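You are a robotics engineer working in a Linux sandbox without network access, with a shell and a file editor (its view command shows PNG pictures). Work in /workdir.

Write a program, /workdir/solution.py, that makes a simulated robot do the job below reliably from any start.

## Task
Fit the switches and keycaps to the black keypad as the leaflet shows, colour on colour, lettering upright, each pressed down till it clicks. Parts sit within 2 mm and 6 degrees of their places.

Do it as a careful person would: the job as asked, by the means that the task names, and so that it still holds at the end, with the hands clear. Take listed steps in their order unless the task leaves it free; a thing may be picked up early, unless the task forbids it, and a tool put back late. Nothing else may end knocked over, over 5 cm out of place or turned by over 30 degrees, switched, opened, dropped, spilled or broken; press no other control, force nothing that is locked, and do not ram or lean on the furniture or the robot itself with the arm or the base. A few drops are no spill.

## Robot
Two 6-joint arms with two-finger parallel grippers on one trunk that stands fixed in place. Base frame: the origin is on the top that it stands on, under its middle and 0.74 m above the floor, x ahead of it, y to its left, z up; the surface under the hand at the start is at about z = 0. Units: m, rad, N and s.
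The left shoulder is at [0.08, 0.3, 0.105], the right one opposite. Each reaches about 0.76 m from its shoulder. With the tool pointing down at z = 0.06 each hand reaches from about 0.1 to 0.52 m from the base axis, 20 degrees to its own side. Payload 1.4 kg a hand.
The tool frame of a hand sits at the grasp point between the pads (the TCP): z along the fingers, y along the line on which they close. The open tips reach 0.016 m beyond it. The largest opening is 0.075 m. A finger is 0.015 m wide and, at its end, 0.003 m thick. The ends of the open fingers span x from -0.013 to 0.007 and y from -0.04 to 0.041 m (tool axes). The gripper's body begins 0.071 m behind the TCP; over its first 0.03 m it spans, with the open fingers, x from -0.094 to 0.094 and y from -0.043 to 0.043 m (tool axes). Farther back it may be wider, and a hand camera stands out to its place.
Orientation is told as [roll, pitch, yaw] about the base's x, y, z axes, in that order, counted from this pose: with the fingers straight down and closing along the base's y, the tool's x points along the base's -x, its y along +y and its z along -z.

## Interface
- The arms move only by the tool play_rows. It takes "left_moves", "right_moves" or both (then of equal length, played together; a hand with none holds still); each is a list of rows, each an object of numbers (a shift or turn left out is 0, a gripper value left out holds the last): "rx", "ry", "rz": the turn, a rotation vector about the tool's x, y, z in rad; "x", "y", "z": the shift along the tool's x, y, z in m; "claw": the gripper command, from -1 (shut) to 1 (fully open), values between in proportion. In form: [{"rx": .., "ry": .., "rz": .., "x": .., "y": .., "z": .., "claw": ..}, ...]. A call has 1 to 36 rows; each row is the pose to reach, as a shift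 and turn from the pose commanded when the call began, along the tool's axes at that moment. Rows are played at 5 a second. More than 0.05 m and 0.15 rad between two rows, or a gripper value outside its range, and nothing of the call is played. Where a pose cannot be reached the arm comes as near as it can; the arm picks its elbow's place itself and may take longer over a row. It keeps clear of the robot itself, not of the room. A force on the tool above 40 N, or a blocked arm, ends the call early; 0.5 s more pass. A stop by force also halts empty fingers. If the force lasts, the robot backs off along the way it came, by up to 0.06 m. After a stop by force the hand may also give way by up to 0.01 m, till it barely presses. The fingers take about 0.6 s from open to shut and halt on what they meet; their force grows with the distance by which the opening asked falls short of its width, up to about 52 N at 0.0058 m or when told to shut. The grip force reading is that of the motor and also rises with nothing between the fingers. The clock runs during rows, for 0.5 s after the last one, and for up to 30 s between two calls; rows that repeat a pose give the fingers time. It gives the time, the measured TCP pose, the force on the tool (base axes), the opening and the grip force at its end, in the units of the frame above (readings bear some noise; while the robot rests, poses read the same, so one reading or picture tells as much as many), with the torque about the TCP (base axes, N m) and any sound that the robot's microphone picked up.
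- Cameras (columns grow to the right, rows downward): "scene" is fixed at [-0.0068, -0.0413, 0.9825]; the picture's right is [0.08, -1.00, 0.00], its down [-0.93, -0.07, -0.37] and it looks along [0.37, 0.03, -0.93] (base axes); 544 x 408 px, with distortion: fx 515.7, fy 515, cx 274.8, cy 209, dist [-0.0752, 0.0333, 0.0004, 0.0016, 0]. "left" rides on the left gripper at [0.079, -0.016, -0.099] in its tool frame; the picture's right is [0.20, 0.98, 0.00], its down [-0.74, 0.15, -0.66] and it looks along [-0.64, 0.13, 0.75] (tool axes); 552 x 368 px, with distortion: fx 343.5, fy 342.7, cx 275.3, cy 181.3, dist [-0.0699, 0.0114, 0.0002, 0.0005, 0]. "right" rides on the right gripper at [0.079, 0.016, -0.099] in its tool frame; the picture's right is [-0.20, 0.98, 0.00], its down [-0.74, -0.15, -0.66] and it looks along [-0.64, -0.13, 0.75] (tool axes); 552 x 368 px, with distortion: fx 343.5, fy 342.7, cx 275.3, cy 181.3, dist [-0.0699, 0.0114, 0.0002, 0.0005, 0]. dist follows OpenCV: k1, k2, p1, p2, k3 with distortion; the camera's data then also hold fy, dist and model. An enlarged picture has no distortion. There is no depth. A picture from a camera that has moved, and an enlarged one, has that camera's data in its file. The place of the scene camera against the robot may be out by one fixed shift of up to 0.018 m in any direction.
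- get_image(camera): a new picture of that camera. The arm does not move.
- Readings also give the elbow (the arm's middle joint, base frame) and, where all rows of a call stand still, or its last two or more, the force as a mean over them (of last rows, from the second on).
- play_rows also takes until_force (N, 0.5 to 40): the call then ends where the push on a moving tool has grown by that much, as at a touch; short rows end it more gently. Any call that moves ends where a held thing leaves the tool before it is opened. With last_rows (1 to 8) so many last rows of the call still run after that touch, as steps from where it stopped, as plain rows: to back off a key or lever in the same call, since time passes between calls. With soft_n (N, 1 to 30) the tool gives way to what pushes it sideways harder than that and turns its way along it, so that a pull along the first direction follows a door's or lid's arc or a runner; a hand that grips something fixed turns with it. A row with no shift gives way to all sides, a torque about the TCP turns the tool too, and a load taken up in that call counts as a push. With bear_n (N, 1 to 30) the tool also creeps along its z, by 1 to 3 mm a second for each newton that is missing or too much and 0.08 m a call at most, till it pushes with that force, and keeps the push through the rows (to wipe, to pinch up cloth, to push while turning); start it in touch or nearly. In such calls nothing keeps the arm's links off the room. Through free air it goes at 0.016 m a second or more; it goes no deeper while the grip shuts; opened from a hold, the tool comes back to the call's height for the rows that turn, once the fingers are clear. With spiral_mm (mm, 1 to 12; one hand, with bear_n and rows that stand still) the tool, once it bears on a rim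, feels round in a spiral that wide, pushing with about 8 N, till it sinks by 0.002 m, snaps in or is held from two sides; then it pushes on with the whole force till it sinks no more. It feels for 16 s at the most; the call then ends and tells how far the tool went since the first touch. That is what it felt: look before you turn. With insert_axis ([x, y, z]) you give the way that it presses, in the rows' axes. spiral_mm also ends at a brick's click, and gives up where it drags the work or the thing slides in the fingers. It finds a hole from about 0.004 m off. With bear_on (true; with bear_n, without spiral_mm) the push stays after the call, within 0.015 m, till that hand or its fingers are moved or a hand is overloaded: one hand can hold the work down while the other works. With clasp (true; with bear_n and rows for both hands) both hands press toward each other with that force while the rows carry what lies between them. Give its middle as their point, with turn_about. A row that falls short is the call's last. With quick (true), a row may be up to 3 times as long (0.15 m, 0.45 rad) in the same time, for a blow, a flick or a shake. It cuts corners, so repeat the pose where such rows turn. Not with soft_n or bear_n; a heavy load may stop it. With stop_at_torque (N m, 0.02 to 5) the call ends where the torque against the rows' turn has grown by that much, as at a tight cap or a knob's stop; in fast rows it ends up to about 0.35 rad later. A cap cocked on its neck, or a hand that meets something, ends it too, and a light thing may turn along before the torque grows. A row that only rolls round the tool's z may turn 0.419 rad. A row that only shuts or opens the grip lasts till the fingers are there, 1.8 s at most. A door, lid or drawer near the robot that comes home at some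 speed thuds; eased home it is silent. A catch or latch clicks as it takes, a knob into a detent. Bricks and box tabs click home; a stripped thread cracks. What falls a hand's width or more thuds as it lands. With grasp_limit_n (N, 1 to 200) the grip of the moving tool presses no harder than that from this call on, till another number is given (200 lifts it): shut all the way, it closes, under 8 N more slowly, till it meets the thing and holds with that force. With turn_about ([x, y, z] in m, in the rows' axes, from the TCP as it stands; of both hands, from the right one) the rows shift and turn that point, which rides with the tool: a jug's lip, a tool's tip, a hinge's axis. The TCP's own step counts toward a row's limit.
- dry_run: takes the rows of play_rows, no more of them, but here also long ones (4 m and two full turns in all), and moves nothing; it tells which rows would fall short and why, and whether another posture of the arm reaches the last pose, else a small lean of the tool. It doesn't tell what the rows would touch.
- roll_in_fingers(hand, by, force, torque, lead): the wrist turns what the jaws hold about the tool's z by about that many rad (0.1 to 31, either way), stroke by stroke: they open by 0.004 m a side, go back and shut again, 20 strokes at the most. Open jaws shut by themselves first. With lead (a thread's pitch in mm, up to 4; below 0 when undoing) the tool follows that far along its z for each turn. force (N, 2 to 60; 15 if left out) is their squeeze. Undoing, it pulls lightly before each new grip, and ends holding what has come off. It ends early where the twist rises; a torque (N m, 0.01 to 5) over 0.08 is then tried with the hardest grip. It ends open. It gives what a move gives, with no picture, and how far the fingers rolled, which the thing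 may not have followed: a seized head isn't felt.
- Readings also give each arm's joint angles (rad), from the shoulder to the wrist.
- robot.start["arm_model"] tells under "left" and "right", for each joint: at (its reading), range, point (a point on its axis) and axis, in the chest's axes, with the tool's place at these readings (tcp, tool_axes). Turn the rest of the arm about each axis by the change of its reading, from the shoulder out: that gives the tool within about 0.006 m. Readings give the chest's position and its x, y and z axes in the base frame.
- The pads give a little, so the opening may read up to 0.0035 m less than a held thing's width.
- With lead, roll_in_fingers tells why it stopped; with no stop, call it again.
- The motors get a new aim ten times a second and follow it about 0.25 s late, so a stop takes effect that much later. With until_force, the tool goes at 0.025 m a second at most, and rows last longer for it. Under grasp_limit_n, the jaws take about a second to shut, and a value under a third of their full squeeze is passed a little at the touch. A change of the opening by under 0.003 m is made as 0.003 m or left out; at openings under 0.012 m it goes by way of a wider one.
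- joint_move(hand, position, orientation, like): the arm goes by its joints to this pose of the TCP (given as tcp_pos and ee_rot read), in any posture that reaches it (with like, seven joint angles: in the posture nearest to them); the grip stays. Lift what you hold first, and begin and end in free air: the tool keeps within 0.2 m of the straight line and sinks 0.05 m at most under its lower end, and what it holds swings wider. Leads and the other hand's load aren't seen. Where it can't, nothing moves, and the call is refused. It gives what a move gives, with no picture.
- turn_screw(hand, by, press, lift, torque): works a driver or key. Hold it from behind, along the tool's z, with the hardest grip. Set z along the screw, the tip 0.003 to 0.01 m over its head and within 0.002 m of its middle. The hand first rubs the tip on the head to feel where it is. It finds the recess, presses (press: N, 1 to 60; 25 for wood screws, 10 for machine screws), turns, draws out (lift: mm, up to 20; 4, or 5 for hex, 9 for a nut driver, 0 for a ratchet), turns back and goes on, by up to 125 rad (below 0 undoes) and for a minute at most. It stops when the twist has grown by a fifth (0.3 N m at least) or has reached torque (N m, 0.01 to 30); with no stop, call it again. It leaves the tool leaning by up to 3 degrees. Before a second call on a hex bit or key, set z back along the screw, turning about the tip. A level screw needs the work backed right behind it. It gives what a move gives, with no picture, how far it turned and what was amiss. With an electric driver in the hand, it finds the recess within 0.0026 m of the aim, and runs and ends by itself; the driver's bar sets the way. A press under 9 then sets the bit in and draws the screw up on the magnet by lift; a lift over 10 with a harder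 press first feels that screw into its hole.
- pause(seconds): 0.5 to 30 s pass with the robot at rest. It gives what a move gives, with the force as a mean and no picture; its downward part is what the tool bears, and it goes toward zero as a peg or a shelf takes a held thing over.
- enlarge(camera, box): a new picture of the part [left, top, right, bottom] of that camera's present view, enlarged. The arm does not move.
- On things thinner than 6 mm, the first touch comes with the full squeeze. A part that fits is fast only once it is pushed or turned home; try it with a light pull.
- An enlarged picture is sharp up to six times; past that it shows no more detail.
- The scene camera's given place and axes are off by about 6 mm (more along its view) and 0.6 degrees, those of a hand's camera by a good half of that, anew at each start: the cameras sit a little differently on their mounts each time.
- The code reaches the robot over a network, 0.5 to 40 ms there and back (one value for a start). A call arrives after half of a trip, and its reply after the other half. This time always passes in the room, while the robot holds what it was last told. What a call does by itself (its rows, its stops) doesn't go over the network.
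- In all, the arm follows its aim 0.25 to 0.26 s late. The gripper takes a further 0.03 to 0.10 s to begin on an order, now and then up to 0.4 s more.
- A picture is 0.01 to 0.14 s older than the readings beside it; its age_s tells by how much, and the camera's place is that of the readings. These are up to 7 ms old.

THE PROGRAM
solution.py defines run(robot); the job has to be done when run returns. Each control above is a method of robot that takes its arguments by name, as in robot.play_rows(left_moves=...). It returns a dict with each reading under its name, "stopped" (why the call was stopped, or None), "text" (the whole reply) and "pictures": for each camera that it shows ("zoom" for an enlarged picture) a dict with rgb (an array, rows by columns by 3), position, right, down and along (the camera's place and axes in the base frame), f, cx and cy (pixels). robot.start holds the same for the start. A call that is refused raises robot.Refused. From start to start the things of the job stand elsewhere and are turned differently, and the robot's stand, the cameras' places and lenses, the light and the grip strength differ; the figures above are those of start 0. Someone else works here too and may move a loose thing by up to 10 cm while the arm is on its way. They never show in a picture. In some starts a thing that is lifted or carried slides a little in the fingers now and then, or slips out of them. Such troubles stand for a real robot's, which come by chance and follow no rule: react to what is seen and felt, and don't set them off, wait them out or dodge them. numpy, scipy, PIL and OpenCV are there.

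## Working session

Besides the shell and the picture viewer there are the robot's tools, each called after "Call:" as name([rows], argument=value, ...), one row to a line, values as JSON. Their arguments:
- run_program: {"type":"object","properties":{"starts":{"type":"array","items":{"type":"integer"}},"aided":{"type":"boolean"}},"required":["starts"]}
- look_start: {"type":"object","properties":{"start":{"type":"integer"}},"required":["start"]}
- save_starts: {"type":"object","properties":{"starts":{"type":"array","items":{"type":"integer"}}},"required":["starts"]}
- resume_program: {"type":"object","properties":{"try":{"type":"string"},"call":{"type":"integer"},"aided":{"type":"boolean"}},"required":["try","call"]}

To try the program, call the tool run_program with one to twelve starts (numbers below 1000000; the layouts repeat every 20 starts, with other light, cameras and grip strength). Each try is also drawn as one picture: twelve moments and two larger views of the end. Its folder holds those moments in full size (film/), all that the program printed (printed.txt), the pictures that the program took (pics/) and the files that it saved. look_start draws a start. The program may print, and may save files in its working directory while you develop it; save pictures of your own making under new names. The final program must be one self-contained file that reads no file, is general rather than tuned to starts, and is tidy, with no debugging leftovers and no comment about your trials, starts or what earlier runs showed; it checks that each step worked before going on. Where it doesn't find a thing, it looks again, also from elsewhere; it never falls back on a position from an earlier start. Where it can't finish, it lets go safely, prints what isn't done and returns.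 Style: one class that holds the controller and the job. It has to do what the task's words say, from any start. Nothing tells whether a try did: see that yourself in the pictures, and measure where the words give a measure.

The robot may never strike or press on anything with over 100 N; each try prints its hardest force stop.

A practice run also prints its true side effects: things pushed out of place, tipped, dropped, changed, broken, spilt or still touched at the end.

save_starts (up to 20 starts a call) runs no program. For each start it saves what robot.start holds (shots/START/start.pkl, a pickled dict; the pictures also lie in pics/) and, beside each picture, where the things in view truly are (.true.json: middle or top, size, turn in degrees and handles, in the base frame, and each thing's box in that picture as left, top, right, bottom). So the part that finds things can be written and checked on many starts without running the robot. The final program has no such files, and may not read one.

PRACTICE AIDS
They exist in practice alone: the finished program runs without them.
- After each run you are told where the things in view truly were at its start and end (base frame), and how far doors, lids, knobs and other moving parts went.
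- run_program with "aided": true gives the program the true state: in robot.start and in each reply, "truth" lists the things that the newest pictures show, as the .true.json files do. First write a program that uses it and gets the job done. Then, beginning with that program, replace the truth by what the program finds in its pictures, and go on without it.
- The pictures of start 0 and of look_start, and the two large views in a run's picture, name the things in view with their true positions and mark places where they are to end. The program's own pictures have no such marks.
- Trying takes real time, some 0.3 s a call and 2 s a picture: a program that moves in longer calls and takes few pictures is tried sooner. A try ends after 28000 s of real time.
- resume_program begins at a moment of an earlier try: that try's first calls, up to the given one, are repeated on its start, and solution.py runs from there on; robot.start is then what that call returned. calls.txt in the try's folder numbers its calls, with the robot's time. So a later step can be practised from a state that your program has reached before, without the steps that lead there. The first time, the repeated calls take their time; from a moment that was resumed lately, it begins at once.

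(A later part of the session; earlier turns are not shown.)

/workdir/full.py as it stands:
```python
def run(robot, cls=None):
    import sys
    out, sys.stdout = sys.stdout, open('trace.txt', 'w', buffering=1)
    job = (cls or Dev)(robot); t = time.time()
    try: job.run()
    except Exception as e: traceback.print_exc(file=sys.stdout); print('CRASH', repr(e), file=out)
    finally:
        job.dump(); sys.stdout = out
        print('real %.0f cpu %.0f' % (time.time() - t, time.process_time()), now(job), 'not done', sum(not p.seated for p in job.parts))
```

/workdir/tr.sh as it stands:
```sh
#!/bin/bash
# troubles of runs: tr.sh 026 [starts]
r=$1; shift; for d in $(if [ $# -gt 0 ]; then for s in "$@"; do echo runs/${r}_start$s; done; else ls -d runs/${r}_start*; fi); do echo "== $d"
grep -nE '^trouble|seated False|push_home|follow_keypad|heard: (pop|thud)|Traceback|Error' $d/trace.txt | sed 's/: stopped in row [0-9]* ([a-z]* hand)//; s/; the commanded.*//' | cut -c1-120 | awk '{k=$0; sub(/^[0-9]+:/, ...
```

```bash
cd /workdir && sed -n 900,1321p core.py
```

```text
                if result.evidence > best.evidence and self.is_possible(part, result.pose):
                    best, result.part = result, part
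            if best.score > 0.55 and not self.on_keypad(best.pose[:3, 3], 0.02):
                break
        if best.score > 0.4:
            self.note(best.part, picture, best.pose)

    def look_again(self, arm, part):
        """Measures a part where it is thought to be; its pose becomes None if it is not there."""
        pose, part.pose = part.pose, None
        place = apply(pose, 0.003 * Z)
        picture = self.picture(arm, place, 0.055)
        result = fit(picture, KINDS[part.kind].shape, pose, part.colour, search=0.005,
                     hiding=self.surroundings(picture, part.colour, place))
        if result.score > 0.7 or result.score > 0.55 and self.on_keypad(place):
            self.note(part, picture, result.pose)
        else:
            self.examine(picture, part.colour, place)

    def scan(self, arm):
        """Examines what the camera shows on the board in the colour of a loose part, where none is known to be."""
        picture = self.picture(arm)
        for colour in HUES:
            loose = self.loose_parts(colour)
            for blob in self.coloured_blobs(picture, colour, self.board + 0.008) if loose else ():
                gaps = [norm(np.cross(part.pose[:3, 3] - blob.place, rays(picture, blob.pixel)))
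                        for part in loose if part.pose is not None]
                if min(gaps, default=1) > 0.016 and not blob.cut and 40 < blob.area < 800 and self.on_board(blob.place):
                    self.examine(self.picture(arm, blob.place, 0.055), colour, blob.place)
        return picture

    def find_nests(self, arm, picture):
        """Notes the dark square frames on the board, which the fingers have to avoid."""
        ground = cv2.medianBlur(np.uint8(picture.value.clip(0, 255)), 91)
        dark = (picture.value < 0.85 * ground) & (picture.rgb.min(2) > 0.6 * picture.value)
        dark = cv2.morphologyEx(np.uint8(dark), cv2.MORPH_OPEN, np.ones((2, 2), np.uint8))
        for blob in blobs(picture, dark, self.board + 0.005):
            if (not blob.cut and 220 < blob.area < 1300 and self.on_board(blob.place) and not self.on_keypad(blob.place)
                    and all(norm(nest[:2, 3] - blob.place[:2]) > 0.02 for nest in self.nests)):
                guess = frame(blob.place - 0.005 * Z - self.site[:3, 3]) @ self.site
                result = fit(self.picture(arm, blob.place, 0.06), NEST, guess, search=0.009, firmness=300)
                if result.score > 0.45:
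                    self.nests.append(result.pose)

    def survey(self, part=None, yaw=0):
        """Looks over the whole board, or from where a part was last seen outward till it is found."""
        points = apply(self.site, [(x, -0.01, -CASE_HEIGHT) for x in np.linspace(-0.39, 0.39, 7)])
        if part and part.seen is not None:
            points = sorted([part.seen[:3, 3], *points], key=lambda point: norm(point - part.seen[:3, 3]))
        for point in points:
            arm = self.nearer_arm(point)
            self.set_opening(arm, 0.005)
            if self.look_at(arm, point, 0.3, yaw):
                picture = self.scan(arm)
                if part is None:
                    self.find_nests(arm, picture)
                elif part.pose is not None:
                    return

    def locate(self, part):
        """Makes sure that the part's pose is known; after a miss it looks from another side."""
        if part.pose is None:
            self.survey(part, (0, 60, -60, 100, -100)[part.misses])
        if part.pose is None:
            part.misses += 1
            raise RuntimeError('it was not found')
        part.misses = 0

    def measure_held(self, arm):
        """Measures how the part sits in the fingers, in which it may have swung."""
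        part, kind = arm.part, KINDS[arm.part.kind]
        picture = self.picture(arm, apply(self.hand(arm) @ arm.held, 0.003 * Z), 0.045)
        hand, results = self.hand(arm), []
        shape, hiding = kind.shape + LETTER * part.lettered, self.surroundings(picture, part.colour, hand[:3, 3])
        for lean in (0, -9, 9, -18, 18, -30, 30, -45, 45):
            results.append(fit(picture, shape, hand @ turned(Y, lean) @ arm.held, part.colour, 0.005, hiding))
            results.append(fit(picture, shape, results[-1].pose, part.colour, hiding=hiding))
            best = max(results, key=lambda result: result.score)
            if best.score > kind.match:
                break
        arm.sure = best.score > 0.5
        if not arm.sure:
            if self.opening(arm) < THINNEST:
                raise RuntimeError('it is no longer in the fingers')
            return
        unread = part.kind == 'cap' and not part.lettered and tilt(best.pose) < 45
        upright = read_letter(picture, best.pose, part.colour) if unread else None
        part.lettered |= upright is not None
        part.seen = best.pose if upright is None else upright
        arm.held = inv(hand) @ part.seen

    def measure_keypad(self, arm, place):
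        """The keypad's pose as seen from here, which takes in what the calibration misses."""
        picture = self.picture(arm, place, 0.11)
        hiding = picture.hand + [body for part in self.parts
                                 if part is arm.part or part.pose is not None and self.on_keypad(part.pose[:3, 3], 0.01)
                                 for body in moved(KINDS[part.kind].shape[:4], part.seen, HIDING)]
        result = fit(picture, PRINT, self.keypad, search=0.004, hiding=hiding, firmness=100)
        if result.score < 0.7 or norm(offset(result.pose, self.keypad)[3:]) > 0.06:
            self.lift(arm)
            self.follow_keypad()
            raise RuntimeError('the keypad was not where it had been')
        return result.pose

    # ------------------------------------------------------------ choosing grips and places

    def grip_costs(self, arm, part, poses, hands, without, width=None):
        """How awkward it is to hold the part at each pose by each grip; infinite where it cannot be done."""
        hands = poses[:, None] @ hands
        costs = np.full(hands.shape[:2], np.inf)
        index = np.argwhere((hands[..., 2, 2] < -0.6) & (abs(hands[..., 2, 1]) < 0.4))
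        hands = hands[tuple(index.T)]
        low, high = self.posture(arm, raised(hands, [[0], [HOVER]]))
        room = np.minimum(leeway(arm, low), leeway(arm, high))
        index, hands, high, room = (array[room > 0.04] for array in (index, hands, high, room))
        points = self.hand_points(arm, (width or KINDS[part.kind].width) + 2 * PLAY)
        near, far = (self.clearance(self.height_map(arm, margin, without), hands, points) for margin in (MM, 6 * MM))
        failures = sum(abs(high - setback.joints).max(1) < 0.15 for setback in self.setbacks if setback.arm is arm)
        costs[tuple(index.T)] = (np.interp(room, (0.04, 0.2), (2, 0)) + 1.5 * (far < MM) + 1 + hands[:, 2, 2]
                                 + np.interp(near, (-6 * MM, MM, 1.5 * MM, 3 * MM), (200, 40, 1.5, 0), left=np.inf)
                                 + np.minimum(2 * failures, 8))
        return costs

    def goals(self, part, keypad):
        """The poses in which the part is home."""
        home = keypad @ frame((self.sockets[part.colour], 0, KINDS[part.kind].seat))
        return home @ turned(Z, [0, 90, 180, 270] if part.kind == 'switch' else [0])

    def seat_costs(self, arm, part, hands, short=0.0):
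        """Like grip_costs at the goals, or short of them; the fingers must stand nearly upright, across the row."""
        goals = raised(self.goals(part, self.keypad), short)
        costs = self.grip_costs(arm, part, goals, hands, [p.name for p in self.parts if p.seated or p is part])
        placed = inv(self.keypad) @ goals[:, None] @ hands
        lean = 180 - tilt(placed)
        return np.where((abs(placed[..., 1, 1]) > 0.9) & (lean < 24) & (costs < 16), costs + lean / 12, np.inf)

    def perches(self, part, leans):
        """Poses on free places of the board in which the part may be put down with these leans."""
        heights = self.height_map(None, 30 * MM, [part.name])
        across, along = np.meshgrid(np.arange(-0.36, 0.37, 0.01), np.arange(-0.1, 0.11, 0.01))
        places = apply(self.site, np.c_[across.ravel(), along.ravel(), np.full(along.size, -CASE_HEIGHT)])
        places = places[self.clearance(heights, frame(places), np.zeros((1, 3))) > -MM]
        chosen = {norm(places[:, :2] - (0.26, y), axis=1).argmin() for y in np.arange(-0.36, 0.25, 0.09)}
        return product(frame(places[sorted(chosen)]), turned(Z, np.arange(0, 360, 30)), grounded(part.kind, leans))

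    def plan(self, part):
        """The cost of getting the part home from each grip of each arm, and from each perch."""
        kind = KINDS[part.kind]
        perches = self.perches(part, turned(Y, [*kind.perches]))
        finish = np.array([self.seat_costs(arm, part, kind.grips.poses).min(0) for arm in self.arms])
        holds = np.array([self.grip_costs(arm, part, perches, kind.grips.poses, [part.name]) for arm in self.arms])
        detour = 3 * sum(norm(perches[:, :3, 3] - pose[:3, 3], axis=1) for pose in (part.seen, self.keypad))
        rests = np.array([[*kind.perches].index(rest) for rest in kind.perches.values()])
        from_grip = finish
        for _ in range(4):
            from_rest = REGRIP + detour + (holds + kind.grips.costs + from_grip[:, None]).min((0, 2))
            from_perch = (from_rest.reshape(-1, len(rests))[:, rests] + 2 * (rests != range(len(rests)))).ravel()
            from_grip = np.minimum(finish, (holds + from_perch[:, None]).min(1))
        return Record(perches=perches, from_perch=from_perch, from_grip=from_grip)

    def choose_grip(self, part, plan):
        """The arm, the hand's pose and the width by which the part is taken best."""
        kind = KINDS[part.kind]
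        hands, width = part.seen @ kind.grips.poses, kind.width
        costs = plan.from_grip + kind.grips.costs + [
            self.grip_costs(arm, part, part.pose[None], kind.grips.poses, [part.name])[0] for arm in self.arms]
        if not costs.min() < 45:
            hands, costs, width = self.rough_grips(part)
        if not costs.min() < 45:
            raise RuntimeError('the fingers cannot get at it')
        costs += [0.7 * (norm(offset(raised(hands, HOVER), self.hand(arm)) / np.repeat([0.012, 0.06], 3), axis=1) > 1)
                  for arm in self.arms]
        arm, grip = np.unravel_index(costs.argmin(), costs.shape)
        return self.arms[arm], hands[grip], width

    def rough_grips(self, part, width=26 * MM):
        """Grips from above on a part that lies so that it cannot be taken by its faces, and their costs."""
        points = apply(part.seen, corners(KINDS[part.kind].shape))
        middle, depths = (points.min(0) + points.max(0)) / 2, np.array([4, 2, 0]) * MM
        hands = product(frame(middle), turned(Z, np.arange(0, 360, 15)), turned(Y, [-25, 0, 25]), DOWN,
                        frame(np.outer(depths, Z)))
        costs = np.ptp(points @ hands[:, :3, 1].T, axis=0) / (3 * MM) + np.resize([0, 1, 4], len(hands))
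        return hands, costs + [self.grip_costs(arm, part, np.eye(4)[None], hands, [part.name], width)[0]
                               for arm in self.arms], width

    # ------------------------------------------------------------ handling the parts

    def shut(self, arm, width):
        """Shuts the fingers and tells whether they hold a part of at most that width; if not, they open again."""
        self.set_opening(arm, 0)
        holding = THINNEST < self.opening(arm) < width + 2 * MM
        if not holding:
            self.set_opening(arm, max(self.opening(arm), width) + 2 * PLAY)
        return holding

    def pick_up(self, part):
        """Grips the part and lifts it."""
        plan = self.plan(part)
        arm, hand, width = self.choose_grip(part, plan)
        for _ in range(4):
            self.set_opening(arm, width + 2 * PLAY)
            self.travel(arm, self.posture(arm, raised(hand, HOVER)))
            self.scan(arm)
            self.look_again(arm, part)
            if part.pose is None:
                raise RuntimeError('it is no longer where it was')
            arm, hand, width = self.choose_grip(part, plan)
            error = offset(raised(hand, HOVER), self.hand(arm))
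            if norm(error[:3]) < 0.012 and norm(error[3:]) < 0.12 and abs(self.opening(arm) - width - 2 * PLAY) < PLAY:
                break
        else:
            raise RuntimeError('the hand did not come over it')
        self.glide(arm, raised(hand, HOVER - 0.008), hand)
        self.align(arm, hand, 1.2 * MM)
        if not self.shut(arm, width):
            raise RuntimeError('the fingers did not close on it')
        arm.part, arm.held, arm.width, arm.tries = part, inv(self.hand(arm)) @ part.seen, width, 0
        part.pose, part.clicked = None, False
        self.lift(arm)
        self.measure_held(arm)

    def let_go(self, arm, pose):
        """Takes the push off the part, leaves it at that pose and lifts the open fingers clear."""
        part = arm.part
        self.play(arm, 3 * [self.joints(arm) + arm.sag])
        self.set_opening(arm, arm.width + 2 * PLAY)
        part.pose, arm.part = pose, None
        self.lift(arm)

    def put_down(self, arm):
        """Sets the part on the perch from which it gets home best, or else as it hangs."""
        part, plan = arm.part, self.plan(arm.part)
        poses = np.vstack([plan.perches, self.perches(part, (DOWN @ arm.held)[None])])
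        costs = self.grip_costs(arm, part, poses, inv(arm.held)[None], [part.name], arm.width)[:, 0]
        costs += np.r_[np.minimum(plan.from_perch, 60), np.full(len(poses) - len(plan.perches), 70)]
        if np.isinf(costs.min()):
            raise RuntimeError('there is no place to put it down')
        pose = poses[costs.argmin()]
        self.travel(arm, self.posture(arm, raised(pose @ inv(arm.held), HOVER)))
        self.scan(arm)
        self.measure_held(arm)
        if self.grip_costs(arm, part, pose[None], inv(arm.held)[None], [part.name], arm.width).min() > costs.min():
            raise RuntimeError('it cannot be put down as planned')
        hand = pose @ inv(arm.held)
        self.glide(arm, raised(hand, 4 * MM))
        self.align(arm, raised(hand, 4 * MM), 3 * MM)
        self.glide(arm, raised(hand, -3 * MM), step=MM)
        self.let_go(arm, pose)
        self.look_again(arm, part)

    def line_up(self, arm, index):
        """Brings the part over its socket, from where the shoulder alone can lower it in.

        Returns the hand's height with the part home.
        """
        part = arm.part
        for tolerance in np.linspace(0.7, 1.5, 12) * MM:
            self.measure_held(arm)
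            if not arm.sure:
                break
            home = self.goals(part, self.measure_keypad(arm, part.seen[:3, 3]))[index] @ inv(arm.held)
            entry = self.posture(arm, raised(home, KINDS[part.kind].travel))
            height = np.clip((self.hand(arm) - home)[2, 3], 9 * MM, 11 * MM)
            above = self.hand(arm, entry + (height - KINDS[part.kind].travel) / MM * self.shoulder_step(arm, entry))
            error = offset(above, self.hand(arm))
            if norm(error[:2]) < tolerance and abs(error[2]) < 2 * MM and norm(error[3:]) < 0.04:
                return home[2, 3]
            if norm(error[:3]) > 3 * MM or norm(error[3:]) > 0.06:
                self.glide(arm, above)
            else:
                self.align(arm, above, 0.6 * MM, tries=2)
        raise RuntimeError('it could not be lined up with its socket')

    def press(self, arm, height, most):
        """Lowers the hand to that height and pushes harder and harder, till the part clicks."""
        start, gap = self.joints(arm), (self.hand(arm)[2, 3] - height) / MM
        path = start - np.outer(np.linspace(0, gap, int(abs(gap)) + 3)[1:], self.shoulder_step(arm, start))
        self.follow(arm, path)
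        yielding = -self.jacobian(arm, path[-1])[2] / STIFFNESS
        command = path[-1] + arm.sag + np.sign(yielding) * arm.slack * (0, 1, 1, 0, 0, 0)
        for force in range(6, most + 1, 6):
            self.play(arm, command + np.outer(force + np.array([-4, -2, 0, 0]), yielding))
            if self.current.clicked:
                return
            entered = self.has_entered(arm) if arm.part else self.hand(arm)[2, 3] - height < 4 * MM
            if not entered:
                raise RuntimeError('it caught on the rim of its socket')

    def has_entered(self, arm):
        """Looks whether the held part has gone into its socket."""
        part = arm.part
        self.measure_held(arm)
        x, y, z = (part.seen - self.goals(part, self.measure_keypad(arm, part.seen[:3, 3]))[0])[:3, 3]
        return np.hypot(x, y) < 2 * MM and z < 0.65 * KINDS[part.kind].travel

    def seat(self, arm, index):
        """Sets the part into its socket and presses it as far as the grip allows."""
        part = arm.part
        goal = self.goals(part, self.keypad)[index]
        arm.tries += 1
        self.travel(arm, self.posture(arm, raised(goal @ inv(arm.held), HOVER)))
        self.press(arm, self.line_up(arm, index), 18)
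        self.let_go(arm, goal)
        self.check_seat(arm, part)

    def push_home(self, part):
        """Presses with shut fingertips on a part that stands in its socket; tells whether it does stand there."""
        top = corners(KINDS[part.kind].shape)[:, 2].max()
        hands = product(frame(top * Z), turned(Z, [0, 180]), turned(Y, np.arange(-20, 21, 5)), DOWN)
        costs = np.array([self.seat_costs(arm, part, hands)[0] for arm in self.arms])
        side, choice = np.unravel_index(costs.argmin(), costs.shape)
        arm, hand = self.arms[side], self.goals(part, self.keypad)[0] @ hands[choice]
        self.set_opening(arm, 0.03)
        self.travel(arm, self.posture(arm, raised(hand, HOVER)))
        keypad, height = self.check_seat(arm, part)
        if not part.seated and (height < 4 * MM or part.clicked and part.pose is not None):
            hand = self.goals(part, keypad)[0] @ hands[choice]
            self.set_opening(arm, 0)
            self.glide(arm, raised(hand, 6 * MM))
            self.align(arm, raised(hand, 6 * MM), MM)
            self.press(arm, hand[2, 3], 30)
            self.lift(arm)
            self.set_opening(arm, 0.03)
            self.check_seat(arm, part, 3 * MM if part.clicked else 1.2 * MM)
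            return True
        return part.seated or part.pose is None

    def check_seat(self, arm, part, tolerance=0.8 * MM):
        """Looks whether the part is home.

        Returns the keypad's pose and how far the part stands proud, infinite if it is not in its socket.
        A camera judges distance poorly, so the part is taken to be where the line of sight passes the socket.
        """
        self.look_again(arm, part)
        keypad, height = self.measure_keypad(arm, part.seen[:3, 3]), np.inf
        if part.pose is not None:
            goals = self.goals(part, keypad)[0] @ turned(Z, [0] if part.lettered else [0, 90, 180, 270])
            error = min(offset(part.seen, goals), key=norm)
            sight = part.seen[:3, 3] - (self.hand(arm) @ arm.camera)[:3, 3]
            place = error[:3] - sight * (error[:2] @ sight[:2]) / (sight[:2] @ sight[:2])
            if norm(place[:2]) < 2 * MM and place[2] > -2 * MM and norm(error[3:]) < 0.2:
                height = place[2]
        if height < tolerance:
            part.seated = True
            part.pose = part.seen = self.goals(part, self.keypad)[0]
        return keypad, height

    # ------------------------------------------------------------ the course of the job

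    def settle(self):
        """Finds out what each hand still holds, lifts it if it is low and brings it to rest."""
        for arm in self.arms:
            if arm.part and arm.part.clicked:
                self.let_go(arm, arm.part.seen)
            if arm.part and not self.shut(arm, arm.width):
                arm.part.seen, arm.part = self.hand(arm) @ arm.held, None
            if self.hand(arm)[2, 3] < self.board + CASE_HEIGHT + HOVER:
                self.lift(arm)
            self.hold_still(arm)

    def attempt(self, step, *arguments):
        """Runs a step and tells whether it went without trouble."""
        try:
            if self.unsettled:
                self.settle()
            step(*arguments)
            self.unsettled = False
        except (RuntimeError, ValueError, self.robot.Refused) as trouble:
            print(f'trouble: {trouble}')
            self.setbacks += [self.aim] * (self.aim is not None)
            self.unsettled = True
        return not self.unsettled

    def prepare(self):
        """Calibrates both hands and finds the keypad, the parts and what else stands on the board."""
        for arm in self.arms:
            self.find_camera(arm)
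        self.views = []
        self.add_view(*self.search_keypad(
            [np.array([0.31, y, self.board]) for y in (-0.13, -0.22, -0.04, -0.31, 0.05, -0.4, 0.14, 0.23)]))
        for arm in self.arms:
            self.calibrate_arm(arm)
        self.survey()

    def advance(self, part):
        """Takes the next step that brings the part home."""
        arm = self.holder(part)
        if arm is None:
            self.locate(part)
            near = norm(part.seen[:2, 3] - self.goals(part, self.keypad)[0, :2, 3]) < 7 * MM
            if not (near and self.push_home(part)):
                self.pick_up(part)
            return
        costs = self.seat_costs(arm, part, inv(arm.held)[None], short=2 * MM)
        if costs.min() < np.inf and arm.sure and arm.tries < 4 and (part.lettered or part.kind == 'switch'):
            self.seat(arm, costs.argmin())
        else:
            self.put_down(arm)

    def fit_part(self, part):
        """Works on the part till it is home, or else leaves it on the board."""
        self.current, self.setbacks = part, []
        for _ in range(30):
            if not part.seated and part.misses < 5:
                self.attempt(self.advance, part)
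        for _ in range(3):
            if self.holder(part):
                self.attempt(lambda: self.holder(part) and self.put_down(self.holder(part)))

    def park(self):
        for arm in self.arms:
            self.move_over(arm, arm.park)

    def run(self):
        if any(self.attempt(self.prepare) for _ in range(3)):
            for part in self.parts:
                below = [other for other in self.parts if other.colour == part.colour][0]
                if part is below or below.seated:
                    self.fit_part(part)
        any(self.attempt(self.park) for _ in range(3))
        undone = [part.name for part in self.parts if not part.seated]
        print('not done: ' + ', '.join(undone) if undone else 'all switches and caps are home')
```

```bash
cd /workdir && cp core.py core_v5.py && cat core.py tail.py full.py > solution.py && export OMP_NUM_THREADS=1 && python -c "import solution"
```

```text
(no output)
```

Call:
run_program(starts=[3,4,5,6,13,14,15,16], aided=true)

```text
start 3: the program ran to its end; ended at 6165 s after 2956 calls; force stops 0; side effects: pad case tipped; picture: runs/030_start3/film.png
truly, at the start (base frame, m): red key switch middle [0.354, -0.167, 0.013], turned -43.0 degrees; red keycap middle [0.385, -0.334, 0.012], turned 41.0 degrees; yellow key switch middle [0.303, 0.167, 0.013], turned -30.0 degrees; yellow keycap middle [0.363, -0.069, 0.012], turned 12.0 degrees; green key switch middle [0.39, -0.235, 0.013], turned -152.0 degrees; green keycap middle [0.399, -0.091, 0.012], turned -144.0 degrees; blue key switch middle [0.297, -0.243, 0.013], turned 92.0 degrees; blue keycap middle [0.414, -0.29, 0.012], turned -67.0 degrees; orange key switch middle [0.31, -0.017, 0.013], turned -39.0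 degrees; orange keycap middle [0.422, -0.359, 0.012], turned -11.0 degrees; keypad case middle [0.295, -0.13, 0.022], turned -90.0 degrees; grey job board middle [0.305, -0.13, 0.008], turned -90.0 degrees; keypad leaflet middle [0.58, -0.13, 0.133], turned -90.0 degrees
truly, at the end (base frame, m): green keycap middle [0.225, -0.091, 0.012], turned 121.0 degrees; blue keycap middle [0.224, -0.181, 0.012], turned 121.0 degrees; orange keycap middle [0.245, -0.232, 0.012], turned 121.0 degrees; grey job board middle [0.305, -0.13, 0.008], turned -90.0 degrees; keypad case middle [0.323, 0.026, 0.027], turned 49.0 degrees; keypad leaflet middle [0.58, -0.13, 0.133], turned -90.0 degrees
real 8676 cpu 731 6165s #2956 not done 4

start 4: the program ran to its end; ended at 1448 s after 612 calls; force stops 0; side effects: none; picture: runs/030_start4/film.png
truly, at the start (base frame, m): red key switch middle [0.388, -0.001, 0.013], turned 130.0 degrees; red keycap middle [0.364, -0.338, 0.012], turned 92.0 degrees; yellow key switch middle [0.329, 0.158, 0.013], turned -126.0 degrees; yellow keycap middle [0.426, -0.139, 0.012], turned 48.0 degrees; green key switch middle [0.385, -0.131, 0.013], turned -101.0 degrees; green keycap middle [0.314, -0.386, 0.012], turned -42.0 degrees; blue key switch middle [0.366, 0.039, 0.013], turned 15.0 degrees; blue keycap middle [0.383, -0.401, 0.012], turned 142.0 degrees; orange key switch middle [0.357, -0.086, 0.013], turned -3.0 degrees; orange keycap middle [0.374, -0.513, 0.012], turned 90.0 degrees; keypad case middle [0.295, -0.18, 0.022], turned -90.0 degrees; grey job board middle [0.305, -0.18, 0.008], turned -90.0 degrees; keypad leaflet middle [0.58, -0.17, 0.133], turned -89.0 degrees
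truly, at the end (base frame, m): red keycap middle [0.295, -0.128, 0.039], turned -90.0 degrees; yellow keycap middle [0.295, -0.148, 0.039], turned -90.0 degrees; green key switch middle [0.295, -0.168, 0.029], turned 90.0 degrees; green keycap middle [0.295, -0.168, 0.039], turned -90.0 degrees; blue key switch middle [0.295, -0.188, 0.029], turned 90.0 degrees; blue keycap middle [0.295, -0.188, 0.039], turned -90.0 degrees; orange key switch middle [0.295, -0.208, 0.029], turned 90.0 degrees; orange keycap middle [0.295, -0.208, 0.039], turned -90.0 degrees; keypad case middle [0.295, -0.18, 0.022], turned -90.0 degrees; grey job board middle [0.305, -0.18, 0.008], turned -90.0 degrees; keypad leaflet middle [0.58, -0.17, 0.133], turned -89.0 degrees
real 2825 cpu 422 1448s #612 not done 0

start 5: the program ran to its end; ended at 8566 s after 3294 calls; force stops 0; side effects: none; picture: runs/030_start5/film.png
truly, at the start (base frame, m): red key switch middle [0.36, -0.028, 0.013], turned -166.0 degrees; red keycap middle [0.43, -0.096, 0.012], turned -49.0 degrees; yellow key switch middle [0.358, 0.111, 0.014], turned -2.0 degrees; yellow keycap middle [0.443, -0.306, 0.012], turned -73.0 degrees; green key switch middle [0.349, 0.028, 0.013], turned 168.0 degrees; green keycap middle [0.409, -0.143, 0.012], turned 113.0 degrees; blue key switch middle [0.44, 0.064, 0.013], turned 108.0 degrees; blue keycap middle [0.371, -0.318, 0.012], turned 131.0 degrees; orange key switch middle [0.319, -0.021, 0.013], turned -172.0 degrees; orange keycap middle [0.333, -0.467, 0.012], turned 36.0 degrees; keypad case middle [0.345, -0.13, 0.022], turned -90.0 degrees; grey job board middle [0.355, -0.13, 0.008], turned -90.0 degrees; keypad leaflet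 middle [0.63, -0.127, 0.133], turned -89.0 degrees
truly, at the end (base frame, m): red key switch middle [0.074, -0.148, 0.023], turned 1.0 degrees; red keycap middle [0.223, -0.21, 0.012], turned 91.0 degrees; yellow key switch middle [0.094, -0.148, 0.024], turned -179.0 degrees; yellow keycap middle [0.35, -0.16, 0.015], turned 9.0 degrees; green key switch middle [0.114, -0.148, 0.025], turned 1.0 degrees; green keycap middle [0.409, -0.143, 0.012], turned 113.0 degrees; blue key switch middle [0.339, -0.14, 0.016], turned 87.0 degrees; blue keycap middle [0.371, -0.318, 0.012], turned 131.0 degrees; orange key switch middle [0.255, -0.172, 0.013], turned 62.0 degrees; orange keycap middle [0.333, -0.467, 0.012], turned 36.0 degrees; keypad case middle [0.127, -0.148, 0.019], turned 1.0 degrees; grey job board middle [0.355, -0.13, 0.007], turned -90.0 degrees; keypad leaflet middle [0.63, -0.127, 0.133], turned -89.0 degrees
real 11276 cpu 2794 8566s #3294 not done 8

start 6: the program ran to its end; ended at 2032 s after 697 calls; force stops 0; side effects: none; picture: runs/030_start6/film.png
truly, at the start (base frame, m): red key switch middle [0.28, 0.168, 0.013], turned -15.0 degrees; red keycap middle [0.316, -0.129, 0.012], turned -131.0 degrees; yellow key switch middle [0.4, 0.245, 0.013], turned 89.0 degrees; yellow keycap middle [0.328, -0.237, 0.012], turned 107.0 degrees; green key switch middle [0.384, -0.139, 0.013], turned -91.0 degrees; green keycap middle [0.418, -0.114, 0.012], turned -145.0 degrees; blue key switch middle [0.395, 0.117, 0.013], turned 110.0 degrees; blue keycap middle [0.285, -0.166, 0.012], turned 16.0 degrees; orange key switch middle [0.412, 0.0, 0.013], turned 46.0 degrees; orange keycap middle [0.394, -0.306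, 0.012], turned 149.0 degrees; keypad case middle [0.295, -0.03, 0.022], turned -90.0 degrees; grey job board middle [0.305, -0.03, 0.008], turned -90.0 degrees; keypad leaflet middle [0.58, -0.03, 0.133], turned -90.0 degrees
truly, at the end (base frame, m): red keycap middle [0.295, 0.022, 0.039], turned -90.0 degrees; yellow key switch middle [0.295, 0.002, 0.029], turned 90.0 degrees; yellow keycap middle [0.295, 0.002, 0.039], turned -90.0 degrees; green keycap middle [0.295, -0.018, 0.039], turned -90.0 degrees; blue key switch middle [0.295, -0.038, 0.029], turned 90.0 degrees; blue keycap middle [0.295, -0.038, 0.039], turned -89.0 degrees; orange key switch middle [0.295, -0.058, 0.029], turned -90.0 degrees; orange keycap middle [0.295, -0.058, 0.039], turned -89.0 degrees; keypad case middle [0.295, -0.03, 0.022], turned -90.0 degrees; grey job board middle [0.305, -0.03, 0.008], turned -90.0 degrees; keypad leaflet middle [0.58, -0.03, 0.133], turned -90.0 degrees
real 3875 cpu 900 2032s #697 not done 0

start 13: the program ran to its end; ended at 1707 s after 608 calls; force stops 0; side effects: none; picture: runs/030_start13/film.png
truly, at the start (base frame, m): red key switch middle [0.445, 0.078, 0.013], turned -102.0 degrees; red keycap middle [0.435, -0.106, 0.012], turned -89.0 degrees; yellow key switch middle [0.451, 0.141, 0.013], turned -156.0 degrees; yellow keycap middle [0.342, -0.239, 0.012], turned 159.0 degrees; green key switch middle [0.414, -0.027, 0.013], turned 25.0 degrees; green keycap middle [0.464, -0.206, 0.012], turned -98.0 degrees; blue key switch middle [0.477, 0.016, 0.013], turned -56.0 degrees; blue keycap middle [0.472, -0.164, 0.012], turned -111.0 degrees; orange key switch middle [0.353, 0.024, 0.013], turned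 16.0 degrees; orange keycap middle [0.411, -0.369, 0.012], turned -38.0 degrees; keypad case middle [0.345, -0.13, 0.022], turned -90.0 degrees; grey job board middle [0.355, -0.13, 0.008], turned -90.0 degrees; keypad leaflet middle [0.63, -0.13, 0.133], turned -90.0 degrees
truly, at the end (base frame, m): red keycap middle [0.345, -0.078, 0.039], turned -90.0 degrees; yellow key switch middle [0.345, -0.098, 0.029], turned 90.0 degrees; yellow keycap middle [0.345, -0.098, 0.039], turned -90.0 degrees; green keycap middle [0.345, -0.118, 0.039], turned -90.0 degrees; blue keycap middle [0.345, -0.138, 0.039], turned -90.0 degrees; orange key switch middle [0.345, -0.158, 0.029], turned 91.0 degrees; orange keycap middle [0.345, -0.158, 0.039], turned -89.0 degrees; keypad case middle [0.345, -0.13, 0.022], turned -90.0 degrees; grey job board middle [0.355, -0.13, 0.008], turned -90.0 degrees; keypad leaflet middle [0.63, -0.13, 0.133], turned -90.0 degrees
real 3274 cpu 665 1707s #608 not done 0

start 14: the program ran to its end; ended at 2031 s after 740 calls; force stops 0; side effects: none; picture: runs/030_start14/film.png
truly, at the start (base frame, m): red key switch middle [0.307, -0.184, 0.013], turned 79.0 degrees; red keycap middle [0.419, -0.27, 0.012], turned 152.0 degrees; yellow key switch middle [0.327, 0.234, 0.013], turned -152.0 degrees; yellow keycap middle [0.29, -0.244, 0.012], turned -23.0 degrees; green key switch middle [0.349, 0.006, 0.013], turned -161.0 degrees; green keycap middle [0.387, 0.003, 0.012], turned 162.0 degrees; blue key switch middle [0.382, -0.148, 0.013], turned -150.0 degrees; blue keycap middle [0.32, -0.284, 0.012], turned 101.0 degrees; orange key switch middle [0.394, 0.054, 0.013], turned 9.0 degrees;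 orange keycap middle [0.351, -0.371, 0.012], turned -147.0 degrees; keypad case middle [0.295, -0.08, 0.022], turned -90.0 degrees; grey job board middle [0.305, -0.08, 0.008], turned -90.0 degrees; keypad leaflet middle [0.58, -0.08, 0.133], turned -90.0 degrees
truly, at the end (base frame, m): red keycap middle [0.295, -0.028, 0.039], turned -90.0 degrees; yellow keycap middle [0.295, -0.048, 0.039], turned -90.0 degrees; green keycap middle [0.295, -0.068, 0.039], turned -90.0 degrees; blue keycap middle [0.295, -0.088, 0.039], turned -90.0 degrees; orange key switch middle [0.295, -0.108, 0.029], turned 91.0 degrees; orange keycap middle [0.295, -0.108, 0.039], turned -90.0 degrees; keypad case middle [0.295, -0.08, 0.022], turned -90.0 degrees; grey job board middle [0.305, -0.08, 0.008], turned -90.0 degrees; keypad leaflet middle [0.58, -0.08, 0.133], turned -90.0 degrees
real 3689 cpu 752 2031s #740 not done 0

start 15: the program ran to its end; ended at 1487 s after 624 calls; force stops 0; side effects: none; picture: runs/030_start15/film.png
truly, at the start (base frame, m): red key switch middle [0.427, -0.015, 0.013], turned 168.0 degrees; red keycap middle [0.341, -0.283, 0.012], turned -172.0 degrees; yellow key switch middle [0.346, 0.152, 0.013], turned 45.0 degrees; yellow keycap middle [0.415, -0.191, 0.012], turned -169.0 degrees; green key switch middle [0.353, -0.069, 0.013], turned 170.0 degrees; green keycap middle [0.374, -0.206, 0.012], turned 56.0 degrees; blue key switch middle [0.353, -0.114, 0.013], turned 10.0 degrees; blue keycap middle [0.399, -0.25, 0.012], turned 171.0 degrees; orange key switch middle [0.426, -0.155, 0.013], turned 33.0 degrees; orange keycap middle [0.284, -0.515, 0.012], turned -61.0 degrees; keypad case middle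 [0.295, -0.18, 0.022], turned -90.0 degrees; grey job board middle [0.305, -0.18, 0.008], turned -90.0 degrees; keypad leaflet middle [0.58, -0.18, 0.133], turned -90.0 degrees
truly, at the end (base frame, m): red keycap middle [0.295, -0.128, 0.039], turned -90.0 degrees; yellow keycap middle [0.295, -0.148, 0.039], turned -90.0 degrees; green key switch middle [0.295, -0.168, 0.029], turned -90.0 degrees; green keycap middle [0.295, -0.168, 0.039], turned -90.0 degrees; blue key switch middle [0.295, -0.188, 0.029], turned 91.0 degrees; blue keycap middle [0.295, -0.188, 0.039], turned -90.0 degrees; orange key switch middle [0.295, -0.208, 0.029], turned 90.0 degrees; orange keycap middle [0.295, -0.208, 0.039], turned -90.0 degrees; keypad case middle [0.295, -0.18, 0.022], turned -90.0 degrees; grey job board middle [0.305, -0.18, 0.008], turned -90.0 degrees; keypad leaflet middle [0.58, -0.18, 0.133], turned -90.0 degrees
real 2903 cpu 457 1487s #624 not done 0

start 16: the program ran to its end; ended at 2024 s after 744 calls; force stops 0; side effects: none; picture: runs/030_start16/film.png
truly, at the start (base frame, m): red key switch middle [0.317, 0.035, 0.013], turned 164.0 degrees; red keycap middle [0.309, -0.241, 0.012], turned -47.0 degrees; yellow key switch middle [0.314, 0.219, 0.013], turned 148.0 degrees; yellow keycap middle [0.419, -0.058, 0.012], turned -15.0 degrees; green key switch middle [0.431, -0.148, 0.013], turned 2.0 degrees; green keycap middle [0.376, -0.15, 0.012], turned 113.0 degrees; blue key switch middle [0.429, -0.176, 0.013], turned 99.0 degrees; blue keycap middle [0.393, -0.21, 0.012], turned -174.0 degrees; orange key switch middle [0.421, 0.144, 0.013], turned 53.0 degrees; orange keycap middle [0.375, -0.322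, 0.012], turned 38.0 degrees; keypad case middle [0.295, -0.08, 0.022], turned -90.0 degrees; grey job board middle [0.305, -0.08, 0.008], turned -90.0 degrees; keypad leaflet middle [0.58, -0.08, 0.133], turned -90.0 degrees
truly, at the end (base frame, m): red keycap middle [0.293, -0.024, 0.039], turned -90.0 degrees; yellow keycap middle [0.293, -0.044, 0.039], turned -90.0 degrees; green keycap middle [0.293, -0.064, 0.039], turned -90.0 degrees; blue keycap middle [0.293, -0.084, 0.039], turned -90.0 degrees; orange key switch middle [0.294, -0.104, 0.029], turned 90.0 degrees; orange keycap middle [0.294, -0.104, 0.039], turned -89.0 degrees; keypad case middle [0.293, -0.076, 0.022], turned -89.0 degrees; grey job board middle [0.305, -0.08, 0.008], turned -90.0 degrees; keypad leaflet middle [0.58, -0.08, 0.133], turned -90.0 degrees
real 3680 cpu 810 2024s #744 not done 0
```

```bash
cd /workdir && N=24 ./tr.sh 030 3 5
```

```text
== runs/030_start3
192:trouble: the right arm finds no free way
326:trouble: it caught on the rim of its socket
329:trouble: the keypad was not found
   x2
335:trouble: the left arm was stopped: the held thing left the tool
347:trouble: it is no longer where it was
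349:trouble: it was not found
   x5
367:trouble: the keypad was not found
   x60
== runs/030_start5
37:trouble: the right arm was stopped: the held thing left the tool
151:trouble: it could not be lined up with its socket
   x2
207:trouble: it caught on the rim of its socket
211:trouble: the right arm was stopped: the held thing left the tool
225:trouble: the keypad was not found
   x3
234:trouble: it cannot be put down as planned
247:  #632 play_rows stopped in row 15 (right hand): the held thing left the tool
248:trouble: the right arm was stopped: the held thing left the tool
262:trouble: it cannot be put down as planned
265:trouble: it could not be lined up with its socket
268:trouble: the right arm was stopped: the held thing left the tool
284:  #744 play_rows stopped in row 2 (right hand): the held thing left the tool
285:trouble: the right arm was stopped: the held thing left the tool
290:trouble: it was not found
   x5
322:trouble: the keypad was not found
   x4
345:trouble: the right arm was stopped: the held thing left the tool
353:trouble: it is no longer where it was
359:trouble: the fingers cannot get at it
362:trouble: the keypad was not found
   x21
```

```bash
cd /workdir && N=24 ./tr.sh 030 4 6 13 14 15 16
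```

```text
== runs/030_start4
72:trouble: the left arm was stopped: the held thing left the tool
214:trouble: it cannot be put down as planned
== runs/030_start6
364:trouble: the right arm finds no free way
393:1956s #655 check_seat blue cap seated False clicked True height 0.93
398:1960s #659 push_home True
== runs/030_start13
95:trouble: it is no longer where it was
== runs/030_start14
15:trouble: it is no longer where it was
80: 856s #204 check_seat red switch seated False clicked False height 0.96
84: 870s #209 check_seat red switch seated False clicked False height 1.29
94: 887s #219 push_home True
== runs/030_start15
== runs/030_start16
54:trouble: the left arm finds no free way
   x3
138:trouble: it caught on the rim of its socket
   x2
365:1816s #625 follow_keypad [290.86 -78.43  27.55   0.   -91.07]
366:trouble: the keypad was not where it had been
420:trouble: it is no longer where it was
458:2003s #737 check_seat orange cap seated False clicked True height inf
463:2015s #742 push_home True
```

```bash
cd /workdir && sed -n 300,350p runs/030_start3/trace.txt | cut -c1-210
```

```text
1393s #524 note red cap [295.8 -80.3  33.6   0.2 -90.4] gap 0.0 F score 0.95 TRUE [0.295, -0.078, 0.039] yaw -90.0 tilt 0
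1393s #525 measure_keypad [-1.1  2.  -1.2 -0.1 -0.1  0.1] score 0.99
1393s #525 check_seat red cap seated True clicked True height 0.08
1393s #525 -- advance yellow cap
1393s #525 choose_grip left at [1.6 0.  3.8] lean -15 side -0.0 hand tilt 15 yaw 12
1409s #530 note yellow cap [365.6 -72.4   7.9   0.4  11.6] gap -0.9 F score 0.98 TRUE [0.363, -0.069, 0.012] yaw 12.0 tilt 0
1409s #530 choose_grip left at [1.6 0.  3.8] lean -15 side -0.0 hand tilt 15 yaw 12
1429s #536 align 5 tries, left [-1.7 -0.  -1.1  0.2  0.1  0.1]
1434s #539 measure_held at [2.3 0.3 3. ] lean -15 side -3.2 open 17.3 score 0.95 fits 2 TRUE [0.365, -0.07, 0.038] yaw 12.0 tilt 3
1434s #539 -- advance yellow cap
1441s #541 measure_held at [2.4 0.3 2.9] lean -15 side -3.0 open 17.3 score 0.79 fits 18 TRUE [0.295, -0.097, 0.06] yaw -90.0 tilt 0
1441s #542 measure_keypad [ 0.3  0.6  0.3 -0.1  0.2  0.2] score 1.00
1445s #544 measure_held at [2.2 0.3 3.1] lean -15 side -3.1 open 17.3 score 0.84 fits 2 TRUE [0.296, -0.099, 0.046] yaw -89.0 tilt 1
1445s #545 measure_keypad [-0.3  0.3 -0.3 -0.2  0.2 -0. ] score 0.99
1452s #547 align 2 tries, left [-0.1  1.2  1.3  0.   0.2  0.2]
1452s #548 measure_held at [2.2 0.3 3.1] lean -15 side -3.1 open 17.3 score 0.81 fits 2 TRUE [0.296, -0.097, 0.046] yaw -90.0 tilt 1
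1452s #549 measure_keypad [-1.3 -1.   0.8 -0.4  0.3  0. ] score 0.99
1459s #551 align 2 tries, left [-0.1  0.4  2.3  0.6  0.1  0.3]
1459s #552 measure_held at [2.2 0.3 3.1] lean -15 side -3.0 open 17.3 score 0.82 fits 2 TRUE [0.295, -0.098, 0.046] yaw -90.0 tilt 2
1459s #553 measure_keypad [-0.7 -1.1  0.6 -0.4  0.3  0.1] score 0.99
1459s #553 line_up calls 13
   push [-1.3  1.1  3.2  0.7  0.3 -0. ] [-1.5, 2.2, 2.5] open 17.3
   push [-2.8  0.7  2.3  0.7  0.4 -0.1] [-0.1, -1.0, 9.7] open 17.3
1464s #556 measure_held at [2.1 0.3 3.2] lean -15 side -3.0 open 17.3 score 0.76 fits 18 TRUE [0.294, -0.096, 0.042] yaw -90.0 tilt 1
1464s #557 measure_keypad [-2.7 -1.2 -0.5 -0.3  0.3 -0.1] score 0.99
1464s #557 has_entered False [-0.4  1.3  3.1]
trouble: it caught on the rim of its socket
1464s #557 -- advance yellow cap
1475s #563 measure_held at [2.4 0.3 3.8] lean -20 side -1.1 open 17.3 score 0.70 fits 18 TRUE [0.295, -0.09, 0.054] yaw -89.0 tilt 9
trouble: the keypad was not found
1531s #590 -- advance yellow cap
1544s #596 measure_held at [ 3.5 -0.2  5. ] lean -29 side 2.8 open 17.0 score 0.62 fits 18 TRUE [0.305, -0.088, 0.056] yaw -87.0 tilt 12
trouble: the keypad was not found
1601s #623 -- advance yellow cap
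  #628 play_rows stopped in row 26 (left hand): the held thing left the tool; the commanded pose is now the measured one ['stopped in row 26 (left hand): the held thing left the tool; the commanded pose is now 
trouble: the left arm was stopped: stopped in row 26 (left hand): the held thing left the tool; the commanded pose is now the measured one
1615s #628 -- advance yellow cap
1654s #648 note yellow cap [321.1  20.3  22.2 141.8 147. ] gap -4.4  score 0.71 TRUE [0.309, 0.026, 0.02] yaw 53.0 tilt 150
1654s #648 choose_grip left at [-5.4  0.  -4.5] lean 115 side 0.0 hand tilt 27 yaw -30
1664s #653 note yellow cap [317.2  16.2  21.8 145.  151.4] gap -3.0  score 0.83 TRUE [0.309, 0.024, 0.015] yaw 64.0 tilt 156
1664s #653 choose_grip right at [-5.8  0.  -3.6] lean 105 side -0.0 hand tilt 40 yaw -29
1679s #660 note yellow cap [313.5  17.1  21.9 147.1 147.4] gap -4.2  score 0.81 TRUE [0.308, 0.025, 0.015] yaw 61.0 tilt 158
1679s #660 choose_grip right at [-5.8  0.  -3.6] lean 105 side 0.0 hand tilt 42 yaw -33
1691s #664 note blue cap [366.   40.2  21.7 160.  143.8] gap -6.3  score 0.56 TRUE [0.414, -0.29, 0.012] yaw -67.0 tilt 0
1691s #665 note blue cap [ 414.2 -299.6    8.1    1.9  111.6] gap -0.4  score 0.97 TRUE [0.414, -0.29, 0.012] yaw -67.0 tilt 0
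1691s #667 note yellow cap [312.2  19.4  21.8 155.7 145.2] gap -2.2  score 0.84 TRUE [0.307, 0.026, 0.015] yaw 60.0 tilt 158
1691s #667 choose_grip left at [-4.9  0.  -5.4] lean 125 side -0.0 hand tilt 31 yaw -31
trouble: it is no longer where it was
1711s #672 -- advance yellow cap
trouble: it was not found
1762s #696 -- advance yellow cap
```

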